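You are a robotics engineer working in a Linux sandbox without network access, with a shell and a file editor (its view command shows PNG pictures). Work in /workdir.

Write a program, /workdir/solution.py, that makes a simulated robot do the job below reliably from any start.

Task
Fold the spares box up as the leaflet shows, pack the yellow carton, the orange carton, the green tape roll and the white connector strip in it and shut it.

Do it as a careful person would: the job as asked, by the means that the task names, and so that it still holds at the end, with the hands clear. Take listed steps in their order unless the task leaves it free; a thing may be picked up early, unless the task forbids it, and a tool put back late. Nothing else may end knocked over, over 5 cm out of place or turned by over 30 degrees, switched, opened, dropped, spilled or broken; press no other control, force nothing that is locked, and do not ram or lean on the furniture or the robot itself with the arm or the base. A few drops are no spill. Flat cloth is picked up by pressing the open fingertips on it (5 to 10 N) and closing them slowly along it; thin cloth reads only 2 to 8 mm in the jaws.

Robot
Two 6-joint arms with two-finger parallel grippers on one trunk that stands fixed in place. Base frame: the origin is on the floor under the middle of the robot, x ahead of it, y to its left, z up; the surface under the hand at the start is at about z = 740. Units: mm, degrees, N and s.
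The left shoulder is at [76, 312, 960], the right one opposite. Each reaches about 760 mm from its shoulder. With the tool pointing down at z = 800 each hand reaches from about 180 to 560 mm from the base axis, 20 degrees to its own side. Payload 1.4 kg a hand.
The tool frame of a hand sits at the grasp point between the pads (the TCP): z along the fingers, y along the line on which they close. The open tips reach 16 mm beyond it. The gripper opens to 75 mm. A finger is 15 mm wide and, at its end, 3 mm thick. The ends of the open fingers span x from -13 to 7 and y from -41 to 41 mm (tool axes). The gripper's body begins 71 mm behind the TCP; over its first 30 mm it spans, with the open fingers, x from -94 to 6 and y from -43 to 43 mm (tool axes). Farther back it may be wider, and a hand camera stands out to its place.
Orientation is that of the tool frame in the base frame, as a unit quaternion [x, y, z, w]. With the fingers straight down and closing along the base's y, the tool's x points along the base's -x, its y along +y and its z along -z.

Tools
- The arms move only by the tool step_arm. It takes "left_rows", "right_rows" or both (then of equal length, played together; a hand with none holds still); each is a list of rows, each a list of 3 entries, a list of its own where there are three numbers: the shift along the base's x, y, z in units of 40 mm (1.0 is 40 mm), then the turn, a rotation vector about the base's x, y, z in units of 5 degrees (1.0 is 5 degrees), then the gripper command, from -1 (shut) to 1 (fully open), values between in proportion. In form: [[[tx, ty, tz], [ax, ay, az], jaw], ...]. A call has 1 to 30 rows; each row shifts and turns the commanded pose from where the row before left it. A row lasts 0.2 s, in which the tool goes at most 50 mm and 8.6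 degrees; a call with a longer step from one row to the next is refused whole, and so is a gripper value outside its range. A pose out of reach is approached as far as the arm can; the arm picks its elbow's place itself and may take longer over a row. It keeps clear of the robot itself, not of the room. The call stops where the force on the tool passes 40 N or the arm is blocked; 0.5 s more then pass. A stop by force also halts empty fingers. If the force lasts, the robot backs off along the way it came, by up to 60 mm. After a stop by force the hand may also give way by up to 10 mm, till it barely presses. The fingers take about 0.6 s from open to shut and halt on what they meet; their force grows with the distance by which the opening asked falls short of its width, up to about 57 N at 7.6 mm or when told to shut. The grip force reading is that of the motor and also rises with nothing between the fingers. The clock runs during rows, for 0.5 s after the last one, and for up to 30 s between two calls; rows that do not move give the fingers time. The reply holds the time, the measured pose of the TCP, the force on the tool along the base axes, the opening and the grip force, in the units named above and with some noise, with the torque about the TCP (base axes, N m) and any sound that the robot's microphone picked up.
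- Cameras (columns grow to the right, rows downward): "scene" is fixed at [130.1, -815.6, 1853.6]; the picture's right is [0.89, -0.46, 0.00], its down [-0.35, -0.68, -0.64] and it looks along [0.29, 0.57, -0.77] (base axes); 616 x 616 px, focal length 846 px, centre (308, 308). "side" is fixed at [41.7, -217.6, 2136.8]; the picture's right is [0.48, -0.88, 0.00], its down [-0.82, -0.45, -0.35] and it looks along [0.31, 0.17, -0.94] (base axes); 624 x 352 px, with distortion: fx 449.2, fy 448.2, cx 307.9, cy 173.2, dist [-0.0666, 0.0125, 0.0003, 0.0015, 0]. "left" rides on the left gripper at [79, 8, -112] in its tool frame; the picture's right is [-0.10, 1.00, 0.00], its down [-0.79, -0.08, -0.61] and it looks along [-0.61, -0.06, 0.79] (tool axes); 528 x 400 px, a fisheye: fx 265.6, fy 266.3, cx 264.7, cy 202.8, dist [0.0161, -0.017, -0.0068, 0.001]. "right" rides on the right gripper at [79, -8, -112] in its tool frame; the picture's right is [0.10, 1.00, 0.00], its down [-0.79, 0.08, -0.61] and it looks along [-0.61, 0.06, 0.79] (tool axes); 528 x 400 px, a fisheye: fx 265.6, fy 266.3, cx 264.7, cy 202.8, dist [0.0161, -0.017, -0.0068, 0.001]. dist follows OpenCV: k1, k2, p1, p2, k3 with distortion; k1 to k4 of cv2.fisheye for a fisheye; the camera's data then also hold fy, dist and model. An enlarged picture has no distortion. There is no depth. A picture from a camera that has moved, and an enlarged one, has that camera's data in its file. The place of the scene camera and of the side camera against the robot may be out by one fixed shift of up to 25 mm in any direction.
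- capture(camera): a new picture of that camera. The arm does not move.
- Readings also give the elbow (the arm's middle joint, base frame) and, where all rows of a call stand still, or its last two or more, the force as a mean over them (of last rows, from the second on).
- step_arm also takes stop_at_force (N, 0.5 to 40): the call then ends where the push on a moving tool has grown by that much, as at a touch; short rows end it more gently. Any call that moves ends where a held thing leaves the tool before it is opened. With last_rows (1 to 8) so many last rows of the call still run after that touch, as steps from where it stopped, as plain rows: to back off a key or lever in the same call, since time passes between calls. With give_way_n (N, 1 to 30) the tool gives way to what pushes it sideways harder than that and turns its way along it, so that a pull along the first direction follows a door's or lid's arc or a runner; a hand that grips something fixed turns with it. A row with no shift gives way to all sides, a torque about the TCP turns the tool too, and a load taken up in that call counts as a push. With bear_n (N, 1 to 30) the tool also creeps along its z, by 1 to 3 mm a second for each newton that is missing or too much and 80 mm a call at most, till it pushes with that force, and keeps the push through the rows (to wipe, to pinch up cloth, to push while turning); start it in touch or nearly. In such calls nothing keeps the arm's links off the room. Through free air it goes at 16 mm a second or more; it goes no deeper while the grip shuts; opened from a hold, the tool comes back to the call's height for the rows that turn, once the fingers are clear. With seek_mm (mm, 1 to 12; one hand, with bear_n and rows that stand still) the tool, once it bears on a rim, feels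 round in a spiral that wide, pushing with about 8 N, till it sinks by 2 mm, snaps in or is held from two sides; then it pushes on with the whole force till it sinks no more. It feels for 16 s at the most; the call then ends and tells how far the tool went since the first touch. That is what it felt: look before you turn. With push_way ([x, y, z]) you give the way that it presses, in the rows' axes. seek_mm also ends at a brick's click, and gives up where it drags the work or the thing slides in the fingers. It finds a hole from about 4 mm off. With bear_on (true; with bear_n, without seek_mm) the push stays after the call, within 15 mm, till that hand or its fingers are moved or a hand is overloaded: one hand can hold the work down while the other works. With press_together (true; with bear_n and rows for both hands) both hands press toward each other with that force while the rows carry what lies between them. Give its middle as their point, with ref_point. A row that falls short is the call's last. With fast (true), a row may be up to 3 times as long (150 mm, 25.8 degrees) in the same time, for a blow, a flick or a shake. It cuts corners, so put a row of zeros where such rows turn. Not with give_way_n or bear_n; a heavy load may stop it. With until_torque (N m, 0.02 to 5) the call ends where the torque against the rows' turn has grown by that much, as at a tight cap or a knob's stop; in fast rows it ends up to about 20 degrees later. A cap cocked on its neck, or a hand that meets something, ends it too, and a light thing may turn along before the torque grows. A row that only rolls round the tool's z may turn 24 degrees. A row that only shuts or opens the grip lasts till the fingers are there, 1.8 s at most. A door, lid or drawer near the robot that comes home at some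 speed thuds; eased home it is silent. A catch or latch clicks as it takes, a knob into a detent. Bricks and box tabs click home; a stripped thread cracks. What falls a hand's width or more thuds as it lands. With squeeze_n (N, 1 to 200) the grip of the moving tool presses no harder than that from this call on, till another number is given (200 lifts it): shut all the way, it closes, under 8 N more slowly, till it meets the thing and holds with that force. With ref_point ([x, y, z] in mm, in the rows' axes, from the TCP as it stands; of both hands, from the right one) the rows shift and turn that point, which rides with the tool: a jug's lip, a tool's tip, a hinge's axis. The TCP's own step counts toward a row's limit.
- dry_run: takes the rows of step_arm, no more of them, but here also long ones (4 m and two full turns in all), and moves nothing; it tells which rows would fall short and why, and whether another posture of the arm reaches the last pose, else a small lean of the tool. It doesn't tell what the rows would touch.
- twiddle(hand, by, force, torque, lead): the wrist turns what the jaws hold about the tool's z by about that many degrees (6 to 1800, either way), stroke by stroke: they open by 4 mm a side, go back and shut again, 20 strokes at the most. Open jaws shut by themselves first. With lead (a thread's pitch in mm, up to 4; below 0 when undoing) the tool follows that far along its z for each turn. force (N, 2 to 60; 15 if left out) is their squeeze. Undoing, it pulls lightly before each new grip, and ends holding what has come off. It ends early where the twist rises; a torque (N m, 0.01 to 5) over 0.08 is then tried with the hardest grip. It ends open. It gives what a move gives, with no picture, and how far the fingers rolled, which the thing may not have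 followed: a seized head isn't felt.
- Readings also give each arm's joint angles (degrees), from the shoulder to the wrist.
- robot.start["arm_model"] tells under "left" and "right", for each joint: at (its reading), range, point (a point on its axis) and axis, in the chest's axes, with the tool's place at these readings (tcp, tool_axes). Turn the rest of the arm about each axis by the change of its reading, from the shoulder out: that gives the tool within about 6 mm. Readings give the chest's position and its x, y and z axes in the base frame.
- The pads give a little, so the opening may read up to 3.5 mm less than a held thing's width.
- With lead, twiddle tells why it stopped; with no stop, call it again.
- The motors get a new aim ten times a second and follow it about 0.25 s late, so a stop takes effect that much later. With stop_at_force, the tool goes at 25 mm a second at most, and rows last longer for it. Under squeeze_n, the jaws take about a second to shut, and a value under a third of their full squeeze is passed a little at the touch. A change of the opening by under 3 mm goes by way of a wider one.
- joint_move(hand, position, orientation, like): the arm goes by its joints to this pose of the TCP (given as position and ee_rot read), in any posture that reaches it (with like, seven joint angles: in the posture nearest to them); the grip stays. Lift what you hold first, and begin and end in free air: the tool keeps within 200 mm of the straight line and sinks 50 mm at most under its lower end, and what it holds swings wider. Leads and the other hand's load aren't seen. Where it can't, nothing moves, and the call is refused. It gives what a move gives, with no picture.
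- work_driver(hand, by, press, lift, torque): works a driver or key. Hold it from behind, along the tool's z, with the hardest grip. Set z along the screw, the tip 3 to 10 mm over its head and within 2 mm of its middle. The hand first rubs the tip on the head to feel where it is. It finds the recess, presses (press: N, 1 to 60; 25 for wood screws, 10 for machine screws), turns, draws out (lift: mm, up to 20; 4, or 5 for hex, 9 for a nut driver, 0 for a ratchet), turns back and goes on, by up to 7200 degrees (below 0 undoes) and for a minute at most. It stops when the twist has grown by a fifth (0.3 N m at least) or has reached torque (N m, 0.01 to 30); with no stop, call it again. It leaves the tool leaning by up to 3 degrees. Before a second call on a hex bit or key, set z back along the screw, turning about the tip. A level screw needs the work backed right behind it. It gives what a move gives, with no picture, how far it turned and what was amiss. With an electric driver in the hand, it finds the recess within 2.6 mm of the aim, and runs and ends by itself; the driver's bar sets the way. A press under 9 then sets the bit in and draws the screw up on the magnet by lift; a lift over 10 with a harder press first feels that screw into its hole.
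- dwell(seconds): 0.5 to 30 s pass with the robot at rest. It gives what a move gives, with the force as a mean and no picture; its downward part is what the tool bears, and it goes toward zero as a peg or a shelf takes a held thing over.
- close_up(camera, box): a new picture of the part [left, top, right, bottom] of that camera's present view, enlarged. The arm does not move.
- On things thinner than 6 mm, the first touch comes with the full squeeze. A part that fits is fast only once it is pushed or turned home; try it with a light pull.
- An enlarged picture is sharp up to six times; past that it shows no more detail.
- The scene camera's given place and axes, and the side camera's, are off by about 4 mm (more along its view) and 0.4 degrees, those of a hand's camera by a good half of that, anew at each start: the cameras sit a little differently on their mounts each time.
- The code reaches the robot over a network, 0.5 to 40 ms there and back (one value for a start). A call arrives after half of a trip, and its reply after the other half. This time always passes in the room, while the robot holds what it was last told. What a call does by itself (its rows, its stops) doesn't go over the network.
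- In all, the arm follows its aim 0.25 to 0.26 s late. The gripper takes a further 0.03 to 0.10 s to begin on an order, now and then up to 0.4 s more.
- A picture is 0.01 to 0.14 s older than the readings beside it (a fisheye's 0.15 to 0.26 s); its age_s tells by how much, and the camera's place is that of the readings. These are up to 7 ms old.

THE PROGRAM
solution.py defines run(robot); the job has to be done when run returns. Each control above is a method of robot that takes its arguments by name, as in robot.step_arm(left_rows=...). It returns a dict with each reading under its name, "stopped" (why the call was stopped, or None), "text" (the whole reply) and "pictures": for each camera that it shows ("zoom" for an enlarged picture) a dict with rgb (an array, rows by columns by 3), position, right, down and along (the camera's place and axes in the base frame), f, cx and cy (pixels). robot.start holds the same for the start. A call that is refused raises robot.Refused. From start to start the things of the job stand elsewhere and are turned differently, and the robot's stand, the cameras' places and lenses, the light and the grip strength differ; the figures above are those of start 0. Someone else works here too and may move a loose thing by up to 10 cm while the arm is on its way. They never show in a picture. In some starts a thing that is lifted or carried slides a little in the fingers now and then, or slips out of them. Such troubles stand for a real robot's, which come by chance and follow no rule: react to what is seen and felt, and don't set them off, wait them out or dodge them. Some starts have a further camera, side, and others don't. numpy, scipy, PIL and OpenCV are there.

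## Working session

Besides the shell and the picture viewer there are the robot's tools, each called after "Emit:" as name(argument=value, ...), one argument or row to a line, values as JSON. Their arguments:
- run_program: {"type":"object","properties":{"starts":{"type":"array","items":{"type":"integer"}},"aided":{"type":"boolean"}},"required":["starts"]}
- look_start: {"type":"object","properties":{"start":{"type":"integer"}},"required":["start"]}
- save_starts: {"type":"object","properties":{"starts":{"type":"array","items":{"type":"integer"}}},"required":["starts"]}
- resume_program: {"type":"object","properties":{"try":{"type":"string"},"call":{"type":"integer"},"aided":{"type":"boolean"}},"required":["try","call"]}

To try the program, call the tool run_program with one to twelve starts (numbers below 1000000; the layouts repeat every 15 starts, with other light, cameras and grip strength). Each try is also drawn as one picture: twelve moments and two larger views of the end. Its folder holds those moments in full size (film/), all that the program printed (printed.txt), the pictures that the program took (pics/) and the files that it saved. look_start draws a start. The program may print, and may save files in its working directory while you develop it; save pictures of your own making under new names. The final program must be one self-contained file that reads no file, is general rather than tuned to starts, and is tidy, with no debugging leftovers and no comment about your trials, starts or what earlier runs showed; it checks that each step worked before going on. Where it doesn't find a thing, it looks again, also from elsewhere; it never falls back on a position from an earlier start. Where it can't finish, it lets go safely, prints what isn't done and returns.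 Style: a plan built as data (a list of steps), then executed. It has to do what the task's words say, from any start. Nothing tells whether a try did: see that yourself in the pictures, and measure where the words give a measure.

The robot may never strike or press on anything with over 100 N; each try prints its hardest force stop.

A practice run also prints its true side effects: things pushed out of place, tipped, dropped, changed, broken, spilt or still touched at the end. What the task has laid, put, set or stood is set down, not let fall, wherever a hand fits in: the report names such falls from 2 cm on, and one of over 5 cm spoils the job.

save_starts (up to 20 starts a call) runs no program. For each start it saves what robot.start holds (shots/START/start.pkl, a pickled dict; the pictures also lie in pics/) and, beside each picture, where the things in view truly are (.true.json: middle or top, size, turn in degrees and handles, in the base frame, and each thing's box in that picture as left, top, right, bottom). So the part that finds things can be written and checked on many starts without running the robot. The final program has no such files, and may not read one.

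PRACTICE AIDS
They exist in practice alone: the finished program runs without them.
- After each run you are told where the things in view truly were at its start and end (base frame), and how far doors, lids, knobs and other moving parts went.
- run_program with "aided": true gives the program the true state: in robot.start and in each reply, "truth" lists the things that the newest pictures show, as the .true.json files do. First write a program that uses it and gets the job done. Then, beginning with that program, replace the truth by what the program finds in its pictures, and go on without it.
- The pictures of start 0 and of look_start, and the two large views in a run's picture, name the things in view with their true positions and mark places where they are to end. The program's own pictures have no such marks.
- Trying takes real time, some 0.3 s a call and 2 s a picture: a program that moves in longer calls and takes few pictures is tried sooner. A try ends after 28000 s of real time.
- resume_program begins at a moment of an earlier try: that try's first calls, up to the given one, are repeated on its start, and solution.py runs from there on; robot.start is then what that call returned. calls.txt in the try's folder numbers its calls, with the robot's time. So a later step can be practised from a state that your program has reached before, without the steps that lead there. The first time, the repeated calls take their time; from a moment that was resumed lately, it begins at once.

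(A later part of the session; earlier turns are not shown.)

Emit:
run_program(
  starts=[249,250,251,252,253,254,256,258,259,261,262,263],
  aided=true,
)

```text
start 249: the program ran to its end; ended at 1655 s after 680 calls; force stops 0; side effects: none; picture: runs/138_start249/film.png
truly, at the start (base frame, mm): spares box middle [418.0, -276.0, 741.0], turned -22.0 degrees; yellow carton middle [521.0, 165.0, 749.0], turned -141.0 degrees; spares box inside top [418.0, -274.0, 743.0], turned -22.0 degrees; orange carton middle [353.0, 222.0, 749.0], turned -65.0 degrees; green tape roll middle [304.0, -20.0, 749.0], turned 19.0 degrees; white connector strip middle [407.0, 74.0, 748.0], turned -154.0 degrees; spares box left side middle [315.0, -235.0, 741.0], turned to 0.0 degrees (shut 90.0, open 0.0); spares box left back ear middle [354.0, -137.0, 741.0], turned to 0.0 degrees (shut 90.0, open 0.0); spares box back wall middle [457.0, -177.0, 741.0], turned to -0.0 degrees (shut 90.0, open 0.0); spares box left lid wing middle [402.0, -44.0, 741.0], turned to 0.0 degrees (shut 90.0, open 0.0); spares box left front ear middle [276.0, -335.0, 741.0], turned to -0.0 degrees (shut 90.0, open 0.0); spares box lid middle [494.0, -84.0, 741.0], turned to 0.0 degrees (shut 90.0, open 0.0); spares box front wall middle [379.0, -374.0, 741.0], turned to -0.0 degrees (shut 90.0, open 0.0); new burr middle [350.0, 305.0, 755.0], turned -90.0 degrees; spares box wall top middle [369.0, -400.0, 741.0], turned to -0.0 degrees (shut 90.0, open 0.0); spares box right side middle [521.0, -316.0, 741.0], turned to 0.0 degrees (shut 90.0, open 0.0)
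truly, at the end (base frame, mm): spares box middle [335.0, -163.0, 741.0], turned -12.0 degrees; yellow carton middle [300.0, -112.0, 752.0], turned -102.0 degrees; spares box inside top [335.0, -162.0, 743.0], turned -12.0 degrees; orange carton middle [295.0, -188.0, 752.0], turned -14.0 degrees; green tape roll middle [377.0, -126.0, 752.0], turned 150.0 degrees; rusty burr middle [305.0, 375.0, 755.0], turned -90.0 degrees; brass thumb nut middle [305.0, 465.0, 747.0], turned -90.0 degrees; ring burr middle [305.0, 540.0, 752.0], turned -90.0 degrees; coffee grinder middle [445.0, 465.0, 808.0], turned -90.0 degrees; new burr middle [350.0, 305.0, 755.0], turned -90.0 degrees; spares box wall top middle [318.0, -240.0, 789.0], turned to 91.8 degrees (shut 90.0, open 0.0); spares box front wall middle [317.0, -243.0, 766.0], turned to 89.4 degrees (shut 90.0, open 0.0); spares box left front ear middle [262.0, -228.0, 766.0], turned to 89.6 degrees (shut 90.0, open 0.0); spares box inner wall middle [319.0, -236.0, 766.0], turned to 87.4 degrees (shut 90.0, open 0.0); spares box lid flap middle [320.0, -232.0, 763.0], turned to 84.7 degrees (shut 90.0, open 0.0); hopper lid middle [420.0, 625.0, 754.0], turned -90.0 degrees
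truly, parts that move: spares box left side turns from 90 (shut) to 0 (open) degrees: 0 at the start, 0 to 132.9 on the way, 89.7 at the end; spares box left back ear turns from 90 (shut) to 0 (open) degrees: 0 at the start, -0.1 to 154 on the way, 89.4 at the end; spares box back wall turns from 90 (shut) to 0 (open) degrees: -0 at the start, -2.5 to 90.8 on the way, 87.5 at the end; spares box left lid wing turns from 90 (shut) to 0 (open) degrees: 0 at the start, 0 to 156.2 on the way, 91.8 at the end; spares box left front ear turns from 90 (shut) to 0 (open) degrees: -0 at the start, -0.1 to 139.5 on the way, 89.6 at the end; spares box lid turns from 90 (shut) to 0 (open) degrees: 0 at the start, -0.3 to 95 on the way, 94.9 at the end; spares box front wall turns from 90 (shut) to 0 (open) degrees: -0 at the start, -0.2 to 90.6 on the way, 89.4 at the end; spares box wall top turns from 90 (shut) to 0 (open) degrees: -0 at the start, -3.8 to 92.9 on the way, 91.8 at the end
['CK 680 step 12']

start 250: the program ran to its end; ended at 1712 s after 776 calls; force stops 0; side effects: none; picture: runs/138_start250/film.png
truly, at the start (base frame, mm): spares box middle [406.0, -265.0, 741.0], turned -2.0 degrees; yellow carton middle [363.0, 164.0, 749.0], turned -159.0 degrees; spares box inside top [406.0, -264.0, 743.0], turned -2.0 degrees; orange carton middle [494.0, 104.0, 749.0], turned -81.0 degrees; green tape roll middle [266.0, -46.0, 749.0], turned -94.0 degrees; white connector strip middle [290.0, 187.0, 748.0], turned -113.0 degrees; coffee grinder middle [445.0, 465.0, 808.0], turned -90.0 degrees; ring burr middle [305.0, 540.0, 752.0], turned -90.0 degrees; brass thumb nut middle [305.0, 465.0, 747.0], turned -90.0 degrees; spares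 box left back ear middle [299.0, -156.0, 741.0], turned to 0.0 degrees (shut 90.0, open 0.0); spares box back wall middle [409.0, -160.0, 741.0], turned to -0.0 degrees (shut 90.0, open 0.0); spares box left side middle [295.0, -261.0, 741.0], turned to 0.0 degrees (shut 90.0, open 0.0); rusty burr middle [305.0, 375.0, 755.0], turned -90.0 degrees; hopper lid middle [420.0, 625.0, 754.0], turned -90.0 degrees; spares box left lid wing middle [313.0, -52.0, 741.0], turned to 0.0 degrees (shut 90.0, open 0.0); spares box lid middle [413.0, -59.0, 741.0], turned to 0.0 degrees (shut 90.0, open 0.0)
truly, at the end (base frame, mm): spares box middle [373.0, -157.0, 741.0], turned 10.0 degrees; yellow carton middle [395.0, -104.0, 752.0], turned -170.0 degrees; spares box inside top [372.0, -155.0, 743.0], turned 10.0 degrees; orange carton middle [361.0, -193.0, 752.0], turned -167.0 degrees; green tape roll middle [328.0, -126.0, 752.0], turned -80.0 degrees; white connector strip middle [425.0, -179.0, 751.0], turned -80.0 degrees; rusty burr middle [305.0, 375.0, 755.0], turned -90.0 degrees; ring burr middle [305.0, 540.0, 752.0], turned -90.0 degrees; coffee grinder middle [445.0, 465.0, 808.0], turned -90.0 degrees; new burr middle [350.0, 305.0, 755.0], turned -90.0 degrees; spares box left front ear middle [330.0, -244.0, 766.0], turned to 89.6 degrees (shut 90.0, open 0.0); spares box wall top middle [386.0, -234.0, 789.0], turned to 93.3 degrees (shut 90.0, open 0.0); spares box front wall middle [387.0, -238.0, 766.0], turned to 89.4 degrees (shut 90.0, open 0.0); spares box inner wall middle [386.0, -231.0, 765.0], turned to 85.9 degrees (shut 90.0, open 0.0); spares box lid flap middle [385.0, -226.0, 763.0], turned to 84.8 degrees (shut 90.0, open 0.0); spares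 box left side middle [287.0, -172.0, 766.0], turned to 89.7 degrees (shut 90.0, open 0.0)
truly, parts that move: spares box left back ear turns from 90 (shut) to 0 (open) degrees: 0 at the start, -24 to 152.7 on the way, 89.4 at the end; spares box back wall turns from 90 (shut) to 0 (open) degrees: -0 at the start, -3.9 to 91 on the way, 87.6 at the end; spares box left side turns from 90 (shut) to 0 (open) degrees: 0 at the start, 0 to 146.3 on the way, 89.7 at the end; spares box left lid wing turns from 90 (shut) to 0 (open) degrees: 0 at the start, 0 to 164.8 on the way, 97.6 at the end; spares box lid turns from 90 (shut) to 0 (open) degrees: 0 at the start, -0.1 to 94.9 on the way, 94.9 at the end; spares box left front ear turns from 90 (shut) to 0 (open) degrees: -0 at the start, -23.6 to 140.3 on the way, 89.6 at the end; spares box inner wall turns from 90 (shut) to 0 (open) degrees: 0 at the start, 0 to 109.9 on the way, 85.9 at the end; spares box wall top turns from 90 (shut) to 0 (open) degrees: -0 at the start, -3 to 96.7 on the way, 93.3 at the end
['CK 776 step 12']

start 251: the program ran to its end; ended at 1767 s after 745 calls; force stops 1, the hardest at 40 N; side effects: none; picture: runs/138_start251/film.png
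truly, at the start (base frame, mm): spares box middle [438.0, -382.0, 741.0], turned -20.0 degrees; yellow carton middle [374.0, 71.0, 749.0], turned -5.0 degrees; spares box inside top [438.0, -381.0, 743.0], turned -20.0 degrees; orange carton middle [445.0, -9.0, 749.0], turned 34.0 degrees; green tape roll middle [524.0, 92.0, 749.0], turned -65.0 degrees; white connector strip middle [615.0, 41.0, 748.0], turned -178.0 degrees; spares box left back ear middle [370.0, -246.0, 741.0], turned to 0.0 degrees (shut 90.0, open 0.0); spares box left lid wing middle [414.0, -151.0, 741.0], turned to 0.0 degrees (shut 90.0, open 0.0); brass thumb nut middle [305.0, 415.0, 747.0], turned -90.0 degrees; spares box left side middle [334.0, -345.0, 741.0], turned to 0.0 degrees (shut 90.0, open 0.0); ring burr middle [305.0, 490.0, 752.0], turned -90.0 degrees; coffee grinder middle [445.0, 415.0, 808.0], turned -90.0 degrees; rusty burr middle [305.0, 325.0, 755.0], turned -90.0 degrees; spares box back wall middle [474.0, -283.0, 741.0], turned to -0.0 degrees (shut 90.0, open 0.0); spares box lid middle [508.0, -188.0, 741.0], turned to 0.0 degrees (shut 90.0, open 0.0); new burr middle [350.0, 255.0, 755.0], turned -90.0 degrees
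truly, at the end (base frame, mm): spares box middle [374.0, -179.0, 741.0], turned -5.0 degrees; yellow carton middle [332.0, -212.0, 752.0], turned -4.0 degrees; spares box inside top [374.0, -177.0, 743.0], turned -5.0 degrees; orange carton middle [333.0, -144.0, 752.0], turned 84.0 degrees; green tape roll middle [399.0, -208.0, 752.0], turned 179.0 degrees; white connector strip middle [390.0, -138.0, 751.0], turned -35.0 degrees; ring burr middle [305.0, 490.0, 752.0], turned -90.0 degrees; brass thumb nut middle [305.0, 415.0, 747.0], turned -90.0 degrees; rusty burr middle [305.0, 325.0, 755.0], turned -90.0 degrees; coffee grinder middle [445.0, 415.0, 808.0], turned -90.0 degrees; spares box wall top middle [367.0, -257.0, 790.0], turned to 89.8 degrees (shut 90.0, open 0.0); spares box left front ear middle [309.0, -251.0, 766.0], turned to 89.6 degrees (shut 90.0, open 0.0); spares box front wall middle [366.0, -260.0, 766.0], turned to 89.4 degrees (shut 90.0, open 0.0); spares box inner wall middle [367.0, -253.0, 766.0], turned to 89.4 degrees (shut 90.0, open 0.0); spares box lid flap middle [367.0, -249.0, 766.0], turned to 85.8 degrees (shut 90.0, open 0.0); new burr middle [350.0, 255.0, 755.0], turned -90.0 degrees
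truly, parts that move: spares box left back ear turns from 90 (shut) to 0 (open) degrees: 0 at the start, -7.4 to 153.8 on the way, 89.4 at the end; spares box left lid wing turns from 90 (shut) to 0 (open) degrees: 0 at the start, 0 to 154.5 on the way, 91.4 at the end; spares box left side turns from 90 (shut) to 0 (open) degrees: 0 at the start, 0 to 139.6 on the way, 89.5 at the end; spares box back wall turns from 90 (shut) to 0 (open) degrees: -0 at the start, -2.5 to 91.3 on the way, 87.5 at the end; spares box lid turns from 90 (shut) to 0 (open) degrees: 0 at the start, -0.4 to 93.9 on the way, 93.9 at the end; spares box left front ear turns from 90 (shut) to 0 (open) degrees: -0 at the start, -7.1 to 140.1 on the way, 89.6 at the end; spares box front wall turns from 90 (shut) to 0 (open) degrees: -0 at the start, -0.2 to 92.4 on the way, 89.4 at the end; spares box wall top turns from 90 (shut) to 0 (open) degrees: -0 at the start, -1 to 90.2 on the way, 89.8 at the end
['CK 745 step 12']

start 252: the program ran to its end; ended at 1679 s after 707 calls; force stops 0; side effects: none; picture: runs/138_start252/film.png
truly, at the start (base frame, mm): spares box middle [473.0, -160.0, 741.0], turned -16.0 degrees; yellow carton middle [353.0, 252.0, 749.0], turned 57.0 degrees; spares box inside top [474.0, -159.0, 743.0], turned -16.0 degrees; orange carton middle [607.0, 205.0, 749.0], turned -28.0 degrees; green tape roll middle [516.0, 237.0, 749.0], turned 76.0 degrees; white connector strip middle [432.0, 270.0, 748.0], turned 94.0 degrees; spares box left side middle [367.0, -129.0, 741.0], turned to 0.0 degrees (shut 90.0, open 0.0); spares box left back ear middle [397.0, -28.0, 741.0], turned to 0.0 degrees (shut 90.0, open 0.0); rusty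 burr middle [355.0, 475.0, 755.0], turned -90.0 degrees; brass thumb nut middle [355.0, 565.0, 747.0], turned -90.0 degrees; ring burr middle [355.0, 640.0, 752.0], turned -90.0 degrees; new burr middle [400.0, 405.0, 755.0], turned -90.0 degrees; spares box left front ear middle [337.0, -232.0, 741.0], turned to -0.0 degrees (shut 90.0, open 0.0); spares box left lid wing middle [436.0, 69.0, 741.0], turned to 0.0 degrees (shut 90.0, open 0.0); spares box back wall middle [503.0, -59.0, 741.0], turned to -0.0 degrees (shut 90.0, open 0.0); coffee grinder middle [495.0, 565.0, 808.0], turned -90.0 degrees
truly, at the end (base frame, mm): spares box middle [414.0, -152.0, 741.0], turned 0.0 degrees; yellow carton middle [445.0, -174.0, 752.0], turned -87.0 degrees; spares box inside top [414.0, -150.0, 743.0], turned 0.0 degrees; orange carton middle [393.0, -186.0, 752.0], turned -31.0 degrees; green tape roll middle [447.0, -113.0, 752.0], turned -76.0 degrees; white connector strip middle [381.0, -115.0, 751.0], turned -91.0 degrees; rusty burr middle [355.0, 475.0, 755.0], turned -90.0 degrees; new burr middle [400.0, 405.0, 755.0], turned -90.0 degrees; spares box left front ear middle [357.0, -230.0, 766.0], turned to 89.6 degrees (shut 90.0, open 0.0); spares box wall top middle [414.0, -230.0, 789.0], turned to 93.8 degrees (shut 90.0, open 0.0); coffee grinder middle [495.0, 565.0, 808.0], turned -90.0 degrees; spares box front wall middle [414.0, -234.0, 766.0], turned to 89.4 degrees (shut 90.0, open 0.0); spares box inner wall middle [414.0, -226.0, 765.0], turned to 85.4 degrees (shut 90.0, open 0.0); spares box lid flap middle [414.0, -222.0, 763.0], turned to 84.7 degrees (shut 90.0, open 0.0); scrap tray middle [540.0, 400.0, 751.0], turned -90.0 degrees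; spares box left side middle [327.0, -152.0, 766.0], turned to 89.7 degrees (shut 90.0, open 0.0)
truly, parts that move: spares box left side turns from 90 (shut) to 0 (open) degrees: 0 at the start, 0 to 140.1 on the way, 89.7 at the end; spares box left back ear turns from 90 (shut) to 0 (open) degrees: 0 at the start, -8.4 to 149.1 on the way, 89.4 at the end; spares box left front ear turns from 90 (shut) to 0 (open) degrees: -0 at the start, -8.2 to 140 on the way, 89.6 at the end; spares box left lid wing turns from 90 (shut) to 0 (open) degrees: 0 at the start, -0.2 to 165.1 on the way, 96 at the end; spares box back wall turns from 90 (shut) to 0 (open) degrees: -0 at the start, -5.4 to 90.9 on the way, 87.5 at the end; spares box inner wall turns from 90 (shut) to 0 (open) degrees: 0 at the start, 0 to 110.7 on the way, 85.4 at the end; spares box wall top turns from 90 (shut) to 0 (open) degrees: -0 at the start, -2.9 to 96.7 on the way, 93.8 at the end; spares box front wall turns from 90 (shut) to 0 (open) degrees: -0 at the start, -0.8 to 90.5 on the way, 89.4 at the end
['CK 707 step 12']

start 253: the program ran to its end; ended at 1671 s after 698 calls; force stops 1, the hardest at 40 N; side effects: none; picture: runs/138_start253/film.png
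truly, at the start (base frame, mm): spares box middle [417.0, -60.0, 741.0], turned -160.0 degrees; yellow carton middle [424.0, 275.0, 749.0], turned 62.0 degrees; spares box inside top [417.0, -62.0, 743.0], turned -160.0 degrees; orange carton middle [338.0, 177.0, 749.0], turned 48.0 degrees; green tape roll middle [539.0, 280.0, 749.0], turned -80.0 degrees; white connector strip middle [645.0, 115.0, 748.0], turned 134.0 degrees; spares box inner wall middle [361.0, 90.0, 741.0], turned to 0.0 degrees (shut 90.0, open 0.0); spares box wall top middle [371.0, 65.0, 741.0], turned to -0.0 degrees (shut 90.0, open 0.0); spares box right lid wing middle [394.0, -291.0, 741.0], turned to 0.0 degrees (shut 90.0, open 0.0); spares box front wall middle [380.0, 39.0, 741.0], turned to -0.0 degrees (shut 90.0, open 0.0); spares box left front ear middle [483.0, 79.0, 741.0], turned to -0.0 degrees (shut 90.0, open 0.0); new burr middle [400.0, 455.0, 755.0], turned -90.0 degrees; spares box right front ear middle [276.0, 3.0, 741.0], turned to -0.0 degrees (shut 90.0, open 0.0); spares box right back ear middle [349.0, -197.0, 741.0], turned to 0.0 degrees (shut 90.0, open 0.0); spares box lid flap middle [521.0, -344.0, 741.0], turned to 0.0 degrees (shut 90.0, open 0.0); spares box lid middle [488.0, -254.0, 741.0], turned to 0.0 degrees (shut 90.0, open 0.0)
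truly, at the end (base frame, mm): spares box middle [406.0, 10.0, 741.0], turned -175.0 degrees; yellow carton middle [424.0, 45.0, 752.0], turned 8.0 degrees; spares box inside top [406.0, 9.0, 743.0], turned -175.0 degrees; orange carton middle [361.0, 25.0, 752.0], turned -85.0 degrees; green tape roll middle [376.0, -38.0, 752.0], turned -123.0 degrees; white connector strip middle [444.0, -26.0, 751.0], turned 95.0 degrees; rusty burr middle [355.0, 525.0, 755.0], turned -90.0 degrees; new burr middle [400.0, 455.0, 755.0], turned -90.0 degrees; brass thumb nut middle [355.0, 615.0, 747.0], turned -90.0 degrees; coffee grinder middle [495.0, 615.0, 808.0], turned -90.0 degrees; scrap tray middle [540.0, 450.0, 751.0], turned -90.0 degrees; ring burr middle [355.0, 690.0, 752.0], turned -90.0 degrees; spares box wall top middle [400.0, 89.0, 790.0], turned to 89.4 degrees (shut 90.0, open 0.0); spares box right front ear middle [343.0, 84.0, 765.0], turned to 89.6 degrees (shut 90.0, open 0.0); spares box front wall middle [400.0, 92.0, 766.0], turned to 89.4 degrees (shut 90.0, open 0.0); spares box inner wall middle [400.0, 85.0, 766.0], turned to 89.7 degrees (shut 90.0, open 0.0)
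truly, parts that move: spares box inner wall turns from 90 (shut) to 0 (open) degrees: 0 at the start, 0 to 110.4 on the way, 89.7 at the end; spares box wall top turns from 90 (shut) to 0 (open) degrees: -0 at the start, -0.5 to 91.8 on the way, 89.4 at the end; spares box right lid wing turns from 90 (shut) to 0 (open) degrees: 0 at the start, 0 to 152 on the way, 90.1 at the end; spares box front wall turns from 90 (shut) to 0 (open) degrees: -0 at the start, -0.5 to 90.5 on the way, 89.4 at the end; spares box left front ear turns from 90 (shut) to 0 (open) degrees: -0 at the start, -8.5 to 135.8 on the way, 89.6 at the end; spares box right front ear turns from 90 (shut) to 0 (open) degrees: -0 at the start, -1.6 to 139.6 on the way, 89.6 at the end; spares box right back ear turns from 90 (shut) to 0 (open) degrees: 0 at the start, -1.7 to 153 on the way, 89.5 at the end; spares box lid flap turns from 90 (shut) to 0 (open) degrees: 0 at the start, 0 to 104.3 on the way, 84.8 at the end
['CK 698 step 12']

start 254: the program ran to its end; ended at 1940 s after 809 calls; force stops 1, the hardest at 40 N; side effects: none; picture: runs/138_start254/film.png
truly, at the start (base frame, mm): spares box middle [443.0, -263.0, 741.0], turned -14.0 degrees; yellow carton middle [357.0, 113.0, 749.0], turned 131.0 degrees; spares box inside top [443.0, -261.0, 743.0], turned -14.0 degrees; orange carton middle [723.0, 91.0, 749.0], turned -16.0 degrees; green tape roll middle [465.0, 114.0, 749.0], turned 155.0 degrees; white connector strip middle [542.0, 188.0, 748.0], turned -163.0 degrees; spares box left back ear middle [361.0, -134.0, 741.0], turned to 0.0 degrees (shut 90.0, open 0.0); spares box left side middle [335.0, -236.0, 741.0], turned to 0.0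 degrees (shut 90.0, open 0.0); rusty burr middle [355.0, 425.0, 755.0], turned -90.0 degrees; brass thumb nut middle [355.0, 515.0, 747.0], turned -90.0 degrees; spares box left lid wing middle [396.0, -36.0, 741.0], turned to 0.0 degrees (shut 90.0, open 0.0); new burr middle [400.0, 355.0, 755.0], turned -90.0 degrees; spares box back wall middle [468.0, -160.0, 741.0], turned to -0.0 degrees (shut 90.0, open 0.0); ring burr middle [355.0, 590.0, 752.0], turned -90.0 degrees; spares box left front ear middle [309.0, -341.0, 741.0], turned to -0.0 degrees (shut 90.0, open 0.0); coffee grinder middle [495.0, 515.0, 808.0], turned -90.0 degrees
truly, at the end (base frame, mm): spares box middle [383.0, -137.0, 741.0], turned 14.0 degrees; yellow carton middle [430.0, -151.0, 752.0], turned -75.0 degrees; spares box inside top [383.0, -136.0, 743.0], turned 14.0 degrees; orange carton middle [332.0, -115.0, 752.0], turned -76.0 degrees; green tape roll middle [406.0, -86.0, 752.0], turned 172.0 degrees; white connector strip middle [358.0, -182.0, 751.0], turned -165.0 degrees; rusty burr middle [355.0, 425.0, 755.0], turned -90.0 degrees; brass thumb nut middle [355.0, 515.0, 747.0], turned -90.0 degrees; new burr middle [400.0, 355.0, 755.0], turned -90.0 degrees; ring burr middle [355.0, 590.0, 752.0], turned -90.0 degrees; spares box left front ear middle [347.0, -227.0, 766.0], turned to 89.6 degrees (shut 90.0, open 0.0); coffee grinder middle [495.0, 515.0, 808.0], turned -90.0 degrees; spares box wall top middle [402.0, -213.0, 789.0], turned to 92.0 degrees (shut 90.0, open 0.0); spares box front wall middle [403.0, -217.0, 766.0], turned to 89.4 degrees (shut 90.0, open 0.0); spares box inner wall middle [401.0, -210.0, 766.0], turned to 87.2 degrees (shut 90.0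, open 0.0); spares box lid flap middle [400.0, -205.0, 764.0], turned to 84.8 degrees (shut 90.0, open 0.0)
truly, parts that move: spares box left back ear turns from 90 (shut) to 0 (open) degrees: 0 at the start, -10.2 to 154.3 on the way, 89.4 at the end; spares box left side turns from 90 (shut) to 0 (open) degrees: 0 at the start, 0 to 140.9 on the way, 89.6 at the end; spares box left lid wing turns from 90 (shut) to 0 (open) degrees: 0 at the start, -0.5 to 160.8 on the way, 95 at the end; spares box back wall turns from 90 (shut) to 0 (open) degrees: -0 at the start, -1.4 to 90.9 on the way, 87.5 at the end; spares box left front ear turns from 90 (shut) to 0 (open) degrees: -0 at the start, -9.9 to 139.5 on the way, 89.6 at the end; spares box inner wall turns from 90 (shut) to 0 (open) degrees: 0 at the start, -2 to 107.4 on the way, 87.2 at the end; spares box wall top turns from 90 (shut) to 0 (open) degrees: -0 at the start, -3 to 93.9 on the way, 92 at the end; spares box front wall turns from 90 (shut) to 0 (open) degrees: -0 at the start, -0.2 to 90.6 on the way, 89.4 at the end
['CK 809 step 12']
FAILED at 512 the right lid wing does not stay folded

start 256: the program ran to its end; ended at 1750 s after 718 calls; force stops 1, the hardest at 40 N; side effects: none; picture: runs/138_start256/film.png
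truly, at the start (base frame, mm): spares box middle [448.0, -332.0, 741.0], turned 18.0 degrees; yellow carton middle [675.0, 52.0, 749.0], turned -114.0 degrees; spares box inside top [448.0, -330.0, 743.0], turned 18.0 degrees; orange carton middle [428.0, 148.0, 749.0], turned -177.0 degrees; green tape roll middle [299.0, 195.0, 749.0], turned 113.0 degrees; white connector strip middle [532.0, -15.0, 748.0], turned 72.0 degrees; spares box lid flap middle [356.0, -44.0, 741.0], turned to 0.0 degrees (shut 90.0, open 0.0); spares box left back ear middle [311.0, -265.0, 741.0], turned to 0.0 degrees (shut 90.0, open 0.0); spares box left lid wing middle [289.0, -163.0, 741.0], turned to 0.0 degrees (shut 90.0, open 0.0); spares box lid middle [385.0, -135.0, 741.0], turned to 0.0 degrees (shut 90.0, open 0.0); spares box back wall middle [416.0, -231.0, 741.0], turned to -0.0 degrees (shut 90.0, open 0.0); spares box left side middle [343.0, -366.0, 741.0], turned to 0.0 degrees (shut 90.0, open 0.0); new burr middle [350.0, 255.0, 755.0], turned -90.0 degrees; spares box right lid wing middle [480.0, -102.0, 741.0], turned to 0.0 degrees (shut 90.0, open 0.0); rusty burr middle [305.0, 325.0, 755.0], turned -90.0 degrees; spares box right back ear middle [521.0, -198.0, 741.0], turned to 0.0 degrees (shut 90.0, open 0.0)
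truly, at the end (base frame, mm): spares box middle [361.0, -157.0, 741.0], turned 4.0 degrees; yellow carton middle [313.0, -118.0, 752.0], turned 93.0 degrees; spares box inside top [361.0, -156.0, 743.0], turned 4.0 degrees; orange carton middle [385.0, -103.0, 752.0], turned -175.0 degrees; green tape roll middle [336.0, -179.0, 752.0], turned -15.0 degrees; white connector strip middle [412.0, -170.0, 751.0], turned 94.0 degrees; brass thumb nut middle [305.0, 415.0, 747.0], turned -90.0 degrees; ring burr middle [305.0, 490.0, 752.0], turned -90.0 degrees; rusty burr middle [305.0, 325.0, 755.0], turned -90.0 degrees; coffee grinder middle [445.0, 415.0, 808.0], turned -90.0 degrees; spares box left front ear middle [309.0, -240.0, 766.0], turned to 89.6 degrees (shut 90.0, open 0.0); new burr middle [350.0, 255.0, 755.0], turned -90.0 degrees; spares box wall top middle [366.0, -236.0, 789.0], turned to 93.0 degrees (shut 90.0, open 0.0); spares box front wall middle [366.0, -239.0, 766.0], turned to 89.4 degrees (shut 90.0, open 0.0); spares box inner wall middle [366.0, -232.0, 766.0], turned to 86.1 degrees (shut 90.0, open 0.0); hopper lid middle [420.0, 575.0, 754.0], turned -90.0 degrees
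truly, parts that move: spares box lid flap turns from 90 (shut) to 0 (open) degrees: 0 at the start, 0 to 127.1 on the way, 84.8 at the end; spares box left back ear turns from 90 (shut) to 0 (open) degrees: 0 at the start, -12.5 to 153.4 on the way, 89.4 at the end; spares box left lid wing turns from 90 (shut) to 0 (open) degrees: 0 at the start, 0 to 167.7 on the way, 99.5 at the end; spares box lid turns from 90 (shut) to 0 (open) degrees: 0 at the start, -0.6 to 94.9 on the way, 94.8 at the end; spares box back wall turns from 90 (shut) to 0 (open) degrees: -0 at the start, -0.2 to 90.9 on the way, 87.6 at the end; spares box left side turns from 90 (shut) to 0 (open) degrees: 0 at the start, -0.1 to 142 on the way, 89.9 at the end; spares box right lid wing turns from 90 (shut) to 0 (open) degrees: 0 at the start, 0 to 154.8 on the way, 92.1 at the end; spares box right back ear turns from 90 (shut) to 0 (open) degrees: 0 at the start, -9 to 151.4 on the way, 89.4 at the end
['CK 718 step 12']

start 258: the program ran to its end; ended at 1588 s after 662 calls; force stops 1, the hardest at 40 N; side effects: none; picture: runs/138_start258/film.png
truly, at the start (base frame, mm): spares box middle [499.0, -97.0, 741.0], turned 148.0 degrees; yellow carton middle [412.0, 240.0, 749.0], turned 50.0 degrees; spares box inside top [499.0, -98.0, 743.0], turned 148.0 degrees; orange carton middle [530.0, 209.0, 749.0], turned 5.0 degrees; green tape roll middle [404.0, 168.0, 749.0], turned -93.0 degrees; white connector strip middle [597.0, 140.0, 748.0], turned 124.0 degrees; spares box right back ear middle [350.0, -128.0, 741.0], turned to 0.0 degrees (shut 90.0, open 0.0); spares box right side middle [405.0, -39.0, 741.0], turned to 0.0 degrees (shut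 90.0, open 0.0); spares box right lid wing middle [304.0, -222.0, 741.0], turned to 0.0 degrees (shut 90.0, open 0.0); spares box back wall middle [444.0, -187.0, 741.0], turned to -0.0 degrees (shut 90.0, open 0.0); spares box right front ear middle [462.0, 53.0, 741.0], turned to -0.0 degrees (shut 90.0, open 0.0); spares box lid middle [391.0, -272.0, 741.0], turned to 0.0 degrees (shut 90.0, open 0.0); new burr middle [400.0, 405.0, 755.0], turned -90.0 degrees; spares box lid flap middle [341.0, -354.0, 741.0], turned to 0.0 degrees (shut 90.0, open 0.0); spares box front wall middle [555.0, -6.0, 741.0], turned to -0.0 degrees (shut 90.0, open 0.0); spares box left back ear middle [538.0, -244.0, 741.0], turned to 0.0 degrees (shut 90.0, open 0.0)
truly, at the end (base frame, mm): spares box middle [415.0, 17.0, 741.0], turned 180.0 degrees; yellow carton middle [398.0, -31.0, 752.0], turned 0.0 degrees; spares box inside top [415.0, 16.0, 743.0], turned 180.0 degrees; orange carton middle [438.0, 54.0, 752.0], turned -2.0 degrees; green tape roll middle [382.0, 28.0, 752.0], turned 131.0 degrees; white connector strip middle [465.0, -20.0, 751.0], turned 90.0 degrees; rusty burr middle [355.0, 475.0, 755.0], turned -90.0 degrees; new burr middle [400.0, 405.0, 755.0], turned -90.0 degrees; brass thumb nut middle [355.0, 565.0, 747.0], turned -90.0 degrees; ring burr middle [355.0, 640.0, 752.0], turned -90.0 degrees; coffee grinder middle [495.0, 565.0, 808.0], turned -90.0 degrees; scrap tray middle [540.0, 400.0, 751.0], turned -90.0 degrees; spares box right front ear middle [359.0, 96.0, 765.0], turned to 89.6 degrees (shut 90.0, open 0.0); spares box wall top middle [416.0, 96.0, 789.0], turned to 92.8 degrees (shut 90.0, open 0.0); spares box front wall middle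 [416.0, 99.0, 766.0], turned to 89.4 degrees (shut 90.0, open 0.0); spares box inner wall middle [416.0, 92.0, 766.0], turned to 86.3 degrees (shut 90.0, open 0.0)
truly, parts that move: spares box right back ear turns from 90 (shut) to 0 (open) degrees: 0 at the start, -10 to 153.1 on the way, 89.5 at the end; spares box right side turns from 90 (shut) to 0 (open) degrees: 0 at the start, 0 to 140.9 on the way, 90.6 at the end; spares box right lid wing turns from 90 (shut) to 0 (open) degrees: 0 at the start, 0 to 165.2 on the way, 97.8 at the end; spares box back wall turns from 90 (shut) to 0 (open) degrees: -0 at the start, -1.9 to 91 on the way, 87.6 at the end; spares box right front ear turns from 90 (shut) to 0 (open) degrees: -0 at the start, -9.7 to 139.5 on the way, 89.6 at the end; spares box lid turns from 90 (shut) to 0 (open) degrees: 0 at the start, -0.2 to 94.9 on the way, 94.9 at the end; spares box lid flap turns from 90 (shut) to 0 (open) degrees: 0 at the start, 0 to 119.7 on the way, 84.8 at the end; spares box front wall turns from 90 (shut) to 0 (open) degrees: -0 at the start, -1.4 to 90.5 on the way, 89.4 at the end
['CK 662 step 12']

start 259: the program ran to its end; ended at 1771 s after 746 calls; force stops 2, the hardest at 40 N; side effects: none; picture: runs/138_start259/film.png
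truly, at the start (base frame, mm): spares box middle [515.0, -170.0, 741.0], turned 167.0 degrees; yellow carton middle [491.0, 222.0, 749.0], turned 39.0 degrees; spares box inside top [515.0, -172.0, 743.0], turned 167.0 degrees; orange carton middle [463.0, 66.0, 749.0], turned -63.0 degrees; green tape roll middle [603.0, 177.0, 749.0], turned 12.0 degrees; white connector strip middle [623.0, 52.0, 748.0], turned 62.0 degrees; spares box right side middle [408.0, -145.0, 741.0], turned to 0.0 degrees (shut 90.0, open 0.0); spares box right back ear middle [384.0, -247.0, 741.0], turned to 0.0 degrees (shut 90.0, open 0.0); spares box right front ear middle [433.0, -40.0, 741.0], turned to -0.0 degrees (shut 90.0, open 0.0); new burr middle [450.0, 355.0, 755.0], turned -90.0 degrees; spares box right lid wing middle [369.0, -351.0, 741.0], turned to 0.0 degrees (shut 90.0, open 0.0); spares box back wall middle [491.0, -273.0, 741.0], turned to -0.0 degrees (shut 90.0, open 0.0); rusty burr middle [405.0, 425.0, 755.0], turned -90.0 degrees; spares box front wall middle [540.0, -67.0, 741.0], turned to -0.0 degrees (shut 90.0, open 0.0); spares box wall top middle [546.0, -41.0, 741.0], turned to -0.0 degrees (shut 90.0, open 0.0); spares box inner wall middle [552.0, -14.0, 741.0], turned to 0.0 degrees (shut 90.0, open 0.0)
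truly, at the end (base frame, mm): spares box middle [449.0, 58.0, 741.0], turned -180.0 degrees; yellow carton middle [487.0, 18.0, 752.0], turned -91.0 degrees; spares box inside top [449.0, 56.0, 743.0], turned -180.0 degrees; orange carton middle [479.0, 94.0, 752.0], turned -178.0 degrees; green tape roll middle [424.0, 84.0, 752.0], turned 38.0 degrees; white connector strip middle [422.0, 13.0, 751.0], turned 0.0 degrees; rusty burr middle [405.0, 425.0, 755.0], turned -90.0 degrees; brass thumb nut middle [405.0, 515.0, 747.0], turned -90.0 degrees; new burr middle [450.0, 355.0, 755.0], turned -90.0 degrees; ring burr middle [405.0, 590.0, 752.0], turned -90.0 degrees; coffee grinder middle [545.0, 515.0, 808.0], turned -90.0 degrees; spares box right front ear middle [392.0, 136.0, 765.0], turned to 89.6 degrees (shut 90.0, open 0.0); spares box wall top middle [449.0, 136.0, 789.0], turned to 91.7 degrees (shut 90.0, open 0.0); spares box front wall middle [449.0, 140.0, 766.0], turned to 89.4 degrees (shut 90.0, open 0.0); scrap tray middle [590.0, 350.0, 751.0], turned -90.0 degrees; spares box inner wall middle [449.0, 133.0, 766.0], turned to 87.4 degrees (shut 90.0, open 0.0)
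truly, parts that move: spares box right side turns from 90 (shut) to 0 (open) degrees: 0 at the start, 0 to 140.6 on the way, 90.5 at the end; spares box right back ear turns from 90 (shut) to 0 (open) degrees: 0 at the start, -9.4 to 152.1 on the way, 89.5 at the end; spares box right front ear turns from 90 (shut) to 0 (open) degrees: -0 at the start, -9.1 to 140 on the way, 89.6 at the end; spares box right lid wing turns from 90 (shut) to 0 (open) degrees: 0 at the start, 0 to 164.5 on the way, 96.6 at the end; spares box back wall turns from 90 (shut) to 0 (open) degrees: -0 at the start, -1 to 90.8 on the way, 87.5 at the end; spares box front wall turns from 90 (shut) to 0 (open) degrees: -0 at the start, -5.8 to 90.5 on the way, 89.4 at the end; spares box wall top turns from 90 (shut) to 0 (open) degrees: -0 at the start, -2.8 to 96.8 on the way, 91.7 at the end; spares box inner wall turns from 90 (shut) to 0 (open) degrees: 0 at the start, 0 to 111.6 on the way, 87.4 at the end
['CK 746 step 12']

start 261: the program ran to its end; ended at 1946 s after 793 calls; force stops 1, the hardest at 40 N; side effects: none; picture: runs/138_start261/film.png
truly, at the start (base frame, mm): spares box middle [521.0, -153.0, 741.0], turned 33.0 degrees; yellow carton middle [566.0, 127.0, 749.0], turned -19.0 degrees; spares box inside top [520.0, -151.0, 743.0], turned 33.0 degrees; orange carton middle [399.0, 267.0, 749.0], turned -93.0 degrees; green tape roll middle [502.0, 213.0, 749.0], turned 167.0 degrees; white connector strip middle [630.0, 299.0, 748.0], turned -80.0 degrees; spares box lid flap middle [355.0, 100.0, 741.0], turned to 0.0 degrees (shut 90.0, open 0.0); spares box lid middle [408.0, 20.0, 741.0], turned to -0.0 degrees (shut 90.0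, open 0.0); spares box right lid wing middle [490.0, 78.0, 741.0], turned to 0.0 degrees (shut 90.0, open 0.0); spares box left lid wing middle [322.0, -33.0, 741.0], turned to 0.0 degrees (shut 90.0, open 0.0); spares box left back ear middle [370.0, -125.0, 741.0], turned to 0.0 degrees (shut 90.0, open 0.0); spares box back wall middle [463.0, -64.0, 741.0], turned to -0.0 degrees (shut 90.0, open 0.0); spares box right back ear middle [555.0, -4.0, 741.0], turned to 0.0 degrees (shut 90.0, open 0.0); spares box left side middle [428.0, -213.0, 741.0], turned to 0.0 degrees (shut 90.0, open 0.0); new burr middle [450.0, 455.0, 755.0], turned -90.0 degrees; rusty burr middle [405.0, 525.0, 755.0], turned -90.0 degrees
truly, at the end (base frame, mm): spares box middle [444.0, -93.0, 741.0], turned 9.0 degrees; spares box inside top [444.0, -91.0, 743.0], turned 9.0 degrees; orange carton middle [397.0, -60.0, 752.0], turned -82.0 degrees; green tape roll middle [412.0, -125.0, 752.0], turned -177.0 degrees; white connector strip middle [458.0, -45.0, 751.0], turned -172.0 degrees; rusty burr middle [405.0, 525.0, 755.0], turned -90.0 degrees; new burr middle [450.0, 455.0, 755.0], turned -90.0 degrees; brass thumb nut middle [405.0, 615.0, 747.0], turned -90.0 degrees; spares box left front ear middle [400.0, -179.0, 766.0], turned to 89.6 degrees (shut 90.0, open 0.0); ring burr middle [405.0, 690.0, 752.0], turned -90.0 degrees; coffee grinder middle [545.0, 615.0, 808.0], turned -90.0 degrees; spares box wall top middle [456.0, -170.0, 790.0], turned to 80.7 degrees (shut 90.0, open 0.0); scrap tray middle [590.0, 450.0, 751.0], turned -90.0 degrees; spares box front wall middle [457.0, -174.0, 766.0], turned to 89.5 degrees (shut 90.0, open 0.0); spares box inner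 wall middle [456.0, -167.0, 767.0], turned to 98.3 degrees (shut 90.0, open 0.0); spares box lid flap middle [455.0, -162.0, 765.0], turned to 85.4 degrees (shut 90.0, open 0.0)
truly, parts that move: spares box lid flap turns from 90 (shut) to 0 (open) degrees: 0 at the start, 0 to 117.8 on the way, 85.4 at the end; spares box lid turns from 90 (shut) to 0 (open) degrees: -0 at the start, -0.1 to 94.3 on the way, 94.3 at the end; spares box right lid wing turns from 90 (shut) to 0 (open) degrees: 0 at the start, 0 to 154.2 on the way, 90.6 at the end; spares box left lid wing turns from 90 (shut) to 0 (open) degrees: 0 at the start, 0 to 160.1 on the way, 94.1 at the end; spares box left back ear turns from 90 (shut) to 0 (open) degrees: 0 at the start, -9.3 to 154 on the way, 89.4 at the end; spares box back wall turns from 90 (shut) to 0 (open) degrees: -0 at the start, -1 to 90.9 on the way, 87.5 at the end; spares box right back ear turns from 90 (shut) to 0 (open) degrees: 0 at the start, -5.2 to 150.5 on the way, 89.5 at the end; spares box left side turns from 90 (shut) to 0 (open) degrees: 0 at the start, 0 to 140.5 on the way, 89.9 at the end
['CK 793 step 12']

start 262: the program ran to its end; ended at 2551 s after 1085 calls; force stops 0; side effects: none; picture: runs/138_start262/film.png
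truly, at the start (base frame, mm): spares box middle [487.0, -249.0, 741.0], turned -20.0 degrees; yellow carton middle [536.0, 178.0, 749.0], turned 167.0 degrees; spares box inside top [488.0, -248.0, 743.0], turned -20.0 degrees; orange carton middle [496.0, 292.0, 749.0], turned -88.0 degrees; green tape roll middle [340.0, 126.0, 749.0], turned 28.0 degrees; white connector strip middle [610.0, 120.0, 748.0], turned 164.0 degrees; spares box left back ear middle [420.0, -112.0, 741.0], turned to 0.0 degrees (shut 90.0, open 0.0); spares box left side middle [384.0, -211.0, 741.0], turned to 0.0 degrees (shut 90.0, open 0.0); spares box left lid wing middle [466.0, -18.0, 741.0], turned to 0.0 degrees (shut 90.0, open 0.0); brass thumb nut middle [405.0, 515.0, 747.0], turned -90.0 degrees; rusty burr middle [405.0, 425.0, 755.0], turned -90.0 degrees; spares box back wall middle [524.0, -150.0, 741.0], turned to -0.0 degrees (shut 90.0, open 0.0); spares box left front ear middle [346.0, -312.0, 741.0], turned to -0.0 degrees (shut 90.0, open 0.0); ring burr middle [405.0, 590.0, 752.0], turned -90.0 degrees; spares box lid middle [559.0, -56.0, 741.0], turned to 0.0 degrees (shut 90.0, open 0.0); new burr middle [450.0, 355.0, 755.0], turned -90.0 degrees
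truly, at the end (base frame, mm): spares box middle [432.0, -287.0, 741.0], turned -4.0 degrees; yellow carton middle [395.0, -308.0, 752.0], turned -3.0 degrees; spares box inside top [432.0, -285.0, 743.0], turned -4.0 degrees; orange carton middle [387.0, -241.0, 752.0], turned 84.0 degrees; green tape roll middle [470.0, -240.0, 752.0], turned -7.0 degrees; white connector strip middle [479.0, -295.0, 751.0], turned -95.0 degrees; spares box left front ear middle [369.0, -362.0, 766.0], turned to 89.6 degrees (shut 90.0, open 0.0); spares box wall top middle [426.0, -366.0, 789.0], turned to 93.9 degrees (shut 90.0, open 0.0); rusty burr middle [405.0, 425.0, 755.0], turned -90.0 degrees; spares box left side middle [345.0, -281.0, 766.0], turned to 89.7 degrees (shut 90.0, open 0.0); spares box front wall middle [426.0, -369.0, 766.0], turned to 89.4 degrees (shut 90.0, open 0.0); spares box inner wall middle [427.0, -362.0, 765.0], turned to 85.2 degrees (shut 90.0, open 0.0); brass thumb nut middle [405.0, 515.0, 747.0], turned -90.0 degrees; ring burr middle [405.0, 590.0, 752.0], turned -90.0 degrees; new burr middle [450.0, 355.0, 755.0], turned -90.0 degrees; spares box right front ear middle [484.0, -369.0, 766.0], turned to 89.6 degrees (shut 90.0, open 0.0)
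truly, parts that move: spares box left back ear turns from 90 (shut) to 0 (open) degrees: 0 at the start, -5.8 to 152.6 on the way, 91.1 at the end; spares box left side turns from 90 (shut) to 0 (open) degrees: 0 at the start, 0 to 138.5 on the way, 89.7 at the end; spares box left lid wing turns from 90 (shut) to 0 (open) degrees: 0 at the start, -0.5 to 162.6 on the way, 96.8 at the end; spares box back wall turns from 90 (shut) to 0 (open) degrees: -0 at the start, -5.4 to 90.8 on the way, 44.9 at the end; spares box left front ear turns from 90 (shut) to 0 (open) degrees: -0 at the start, -5.6 to 140.5 on the way, 89.6 at the end; spares box lid turns from 90 (shut) to 0 (open) degrees: 0 at the start, -0.3 to 41 on the way, 20.9 at the end; spares box inner wall turns from 90 (shut) to 0 (open) degrees: 0 at the start, -0.1 to 111.2 on the way, 85.2 at the end; spares box wall top turns from 90 (shut) to 0 (open) degrees: -0 at the start, -3.9 to 96.4 on the way, 93.9 at the end
['CK 708 step 10']
FAILED at 69 the right hand met too much force
FAILED at 741 the card does not give way
FAILED at 846 the card does not give way
FAILED at 892 the box does not stand as it should
FAILED at 941 the card does not give way
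FAILED at 1079 the card does not give way
UNDONE 11 the card does not give way

start 263: the program ran to its end; ended at 2145 s after 921 calls; force stops 0; side effects: none; picture: runs/138_start263/film.png
truly, at the start (base frame, mm): spares box middle [449.0, -314.0, 741.0], turned -15.0 degrees; yellow carton middle [283.0, 121.0, 749.0], turned -126.0 degrees; spares box inside top [449.0, -312.0, 743.0], turned -15.0 degrees; orange carton middle [642.0, 174.0, 749.0], turned -139.0 degrees; green tape roll middle [619.0, 99.0, 749.0], turned -11.0 degrees; white connector strip middle [515.0, 103.0, 748.0], turned 79.0 degrees; spares box left back ear middle [369.0, -184.0, 741.0], turned to 0.0 degrees (shut 90.0, open 0.0); spares box left side middle [341.0, -286.0, 741.0], turned to 0.0 degrees (shut 90.0, open 0.0); brass thumb nut middle [305.0, 465.0, 747.0], turned -90.0 degrees; rusty burr middle [305.0, 375.0, 755.0], turned -90.0 degrees; spares box left lid wing middle [405.0, -86.0, 741.0], turned to 0.0 degrees (shut 90.0, open 0.0); spares box back wall middle [475.0, -211.0, 741.0], turned to -0.0 degrees (shut 90.0, open 0.0); ring burr middle [305.0, 540.0, 752.0], turned -90.0 degrees; coffee grinder middle [445.0, 465.0, 808.0], turned -90.0 degrees; spares box lid middle [501.0, -114.0, 741.0], turned to 0.0 degrees (shut 90.0, open 0.0); new burr middle [350.0, 305.0, 755.0], turned -90.0 degrees
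truly, at the end (base frame, mm): spares box middle [368.0, -255.0, 741.0], turned -1.0 degrees; yellow carton middle [337.0, -286.0, 752.0], turned 180.0 degrees; spares box inside top [368.0, -253.0, 743.0], turned -1.0 degrees; orange carton middle [405.0, -274.0, 752.0], turned 89.0 degrees; green tape roll middle [403.0, -205.0, 752.0], turned 118.0 degrees; white connector strip middle [315.0, -211.0, 751.0], turned -90.0 degrees; rusty burr middle [305.0, 375.0, 755.0], turned -90.0 degrees; brass thumb nut middle [305.0, 465.0, 747.0], turned -90.0 degrees; spares box wall top middle [367.0, -333.0, 789.0], turned to 91.3 degrees (shut 90.0, open 0.0); spares box left front ear middle [309.0, -332.0, 766.0], turned to 89.6 degrees (shut 90.0, open 0.0); ring burr middle [305.0, 540.0, 752.0], turned -90.0 degrees; spares box front wall middle [367.0, -336.0, 766.0], turned to 89.4 degrees (shut 90.0, open 0.0); spares box inner wall middle [367.0, -329.0, 766.0], turned to 87.9 degrees (shut 90.0, open 0.0); spares box lid flap middle [367.0, -325.0, 766.0], turned to 85.6 degrees (shut 90.0, open 0.0); coffee grinder middle [445.0, 465.0, 808.0], turned -90.0 degrees; new burr middle [350.0, 305.0, 755.0], turned -90.0 degrees
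truly, parts that move: spares box left back ear turns from 90 (shut) to 0 (open) degrees: 0 at the start, -11.3 to 153.7 on the way, 89.4 at the end; spares box left side turns from 90 (shut) to 0 (open) degrees: 0 at the start, -0.1 to 141.5 on the way, 89.6 at the end; spares box left lid wing turns from 90 (shut) to 0 (open) degrees: 0 at the start, 0 to 155.7 on the way, 92.4 at the end; spares box back wall turns from 90 (shut) to 0 (open) degrees: -0 at the start, -1.5 to 90.6 on the way, 87.5 at the end; spares box lid turns from 90 (shut) to 0 (open) degrees: 0 at the start, -0.8 to 94.3 on the way, 94.1 at the end; spares box left front ear turns from 90 (shut) to 0 (open) degrees: -0 at the start, -11.1 to 139.4 on the way, 89.6 at the end; spares box inner wall turns from 90 (shut) to 0 (open) degrees: 0 at the start, -0.1 to 110 on the way, 87.9 at the end; spares box wall top turns from 90 (shut) to 0 (open) degrees: -0 at the start, -4.6 to 93.9 on the way, 91.3 at the end
['CK 921 step 12']
```

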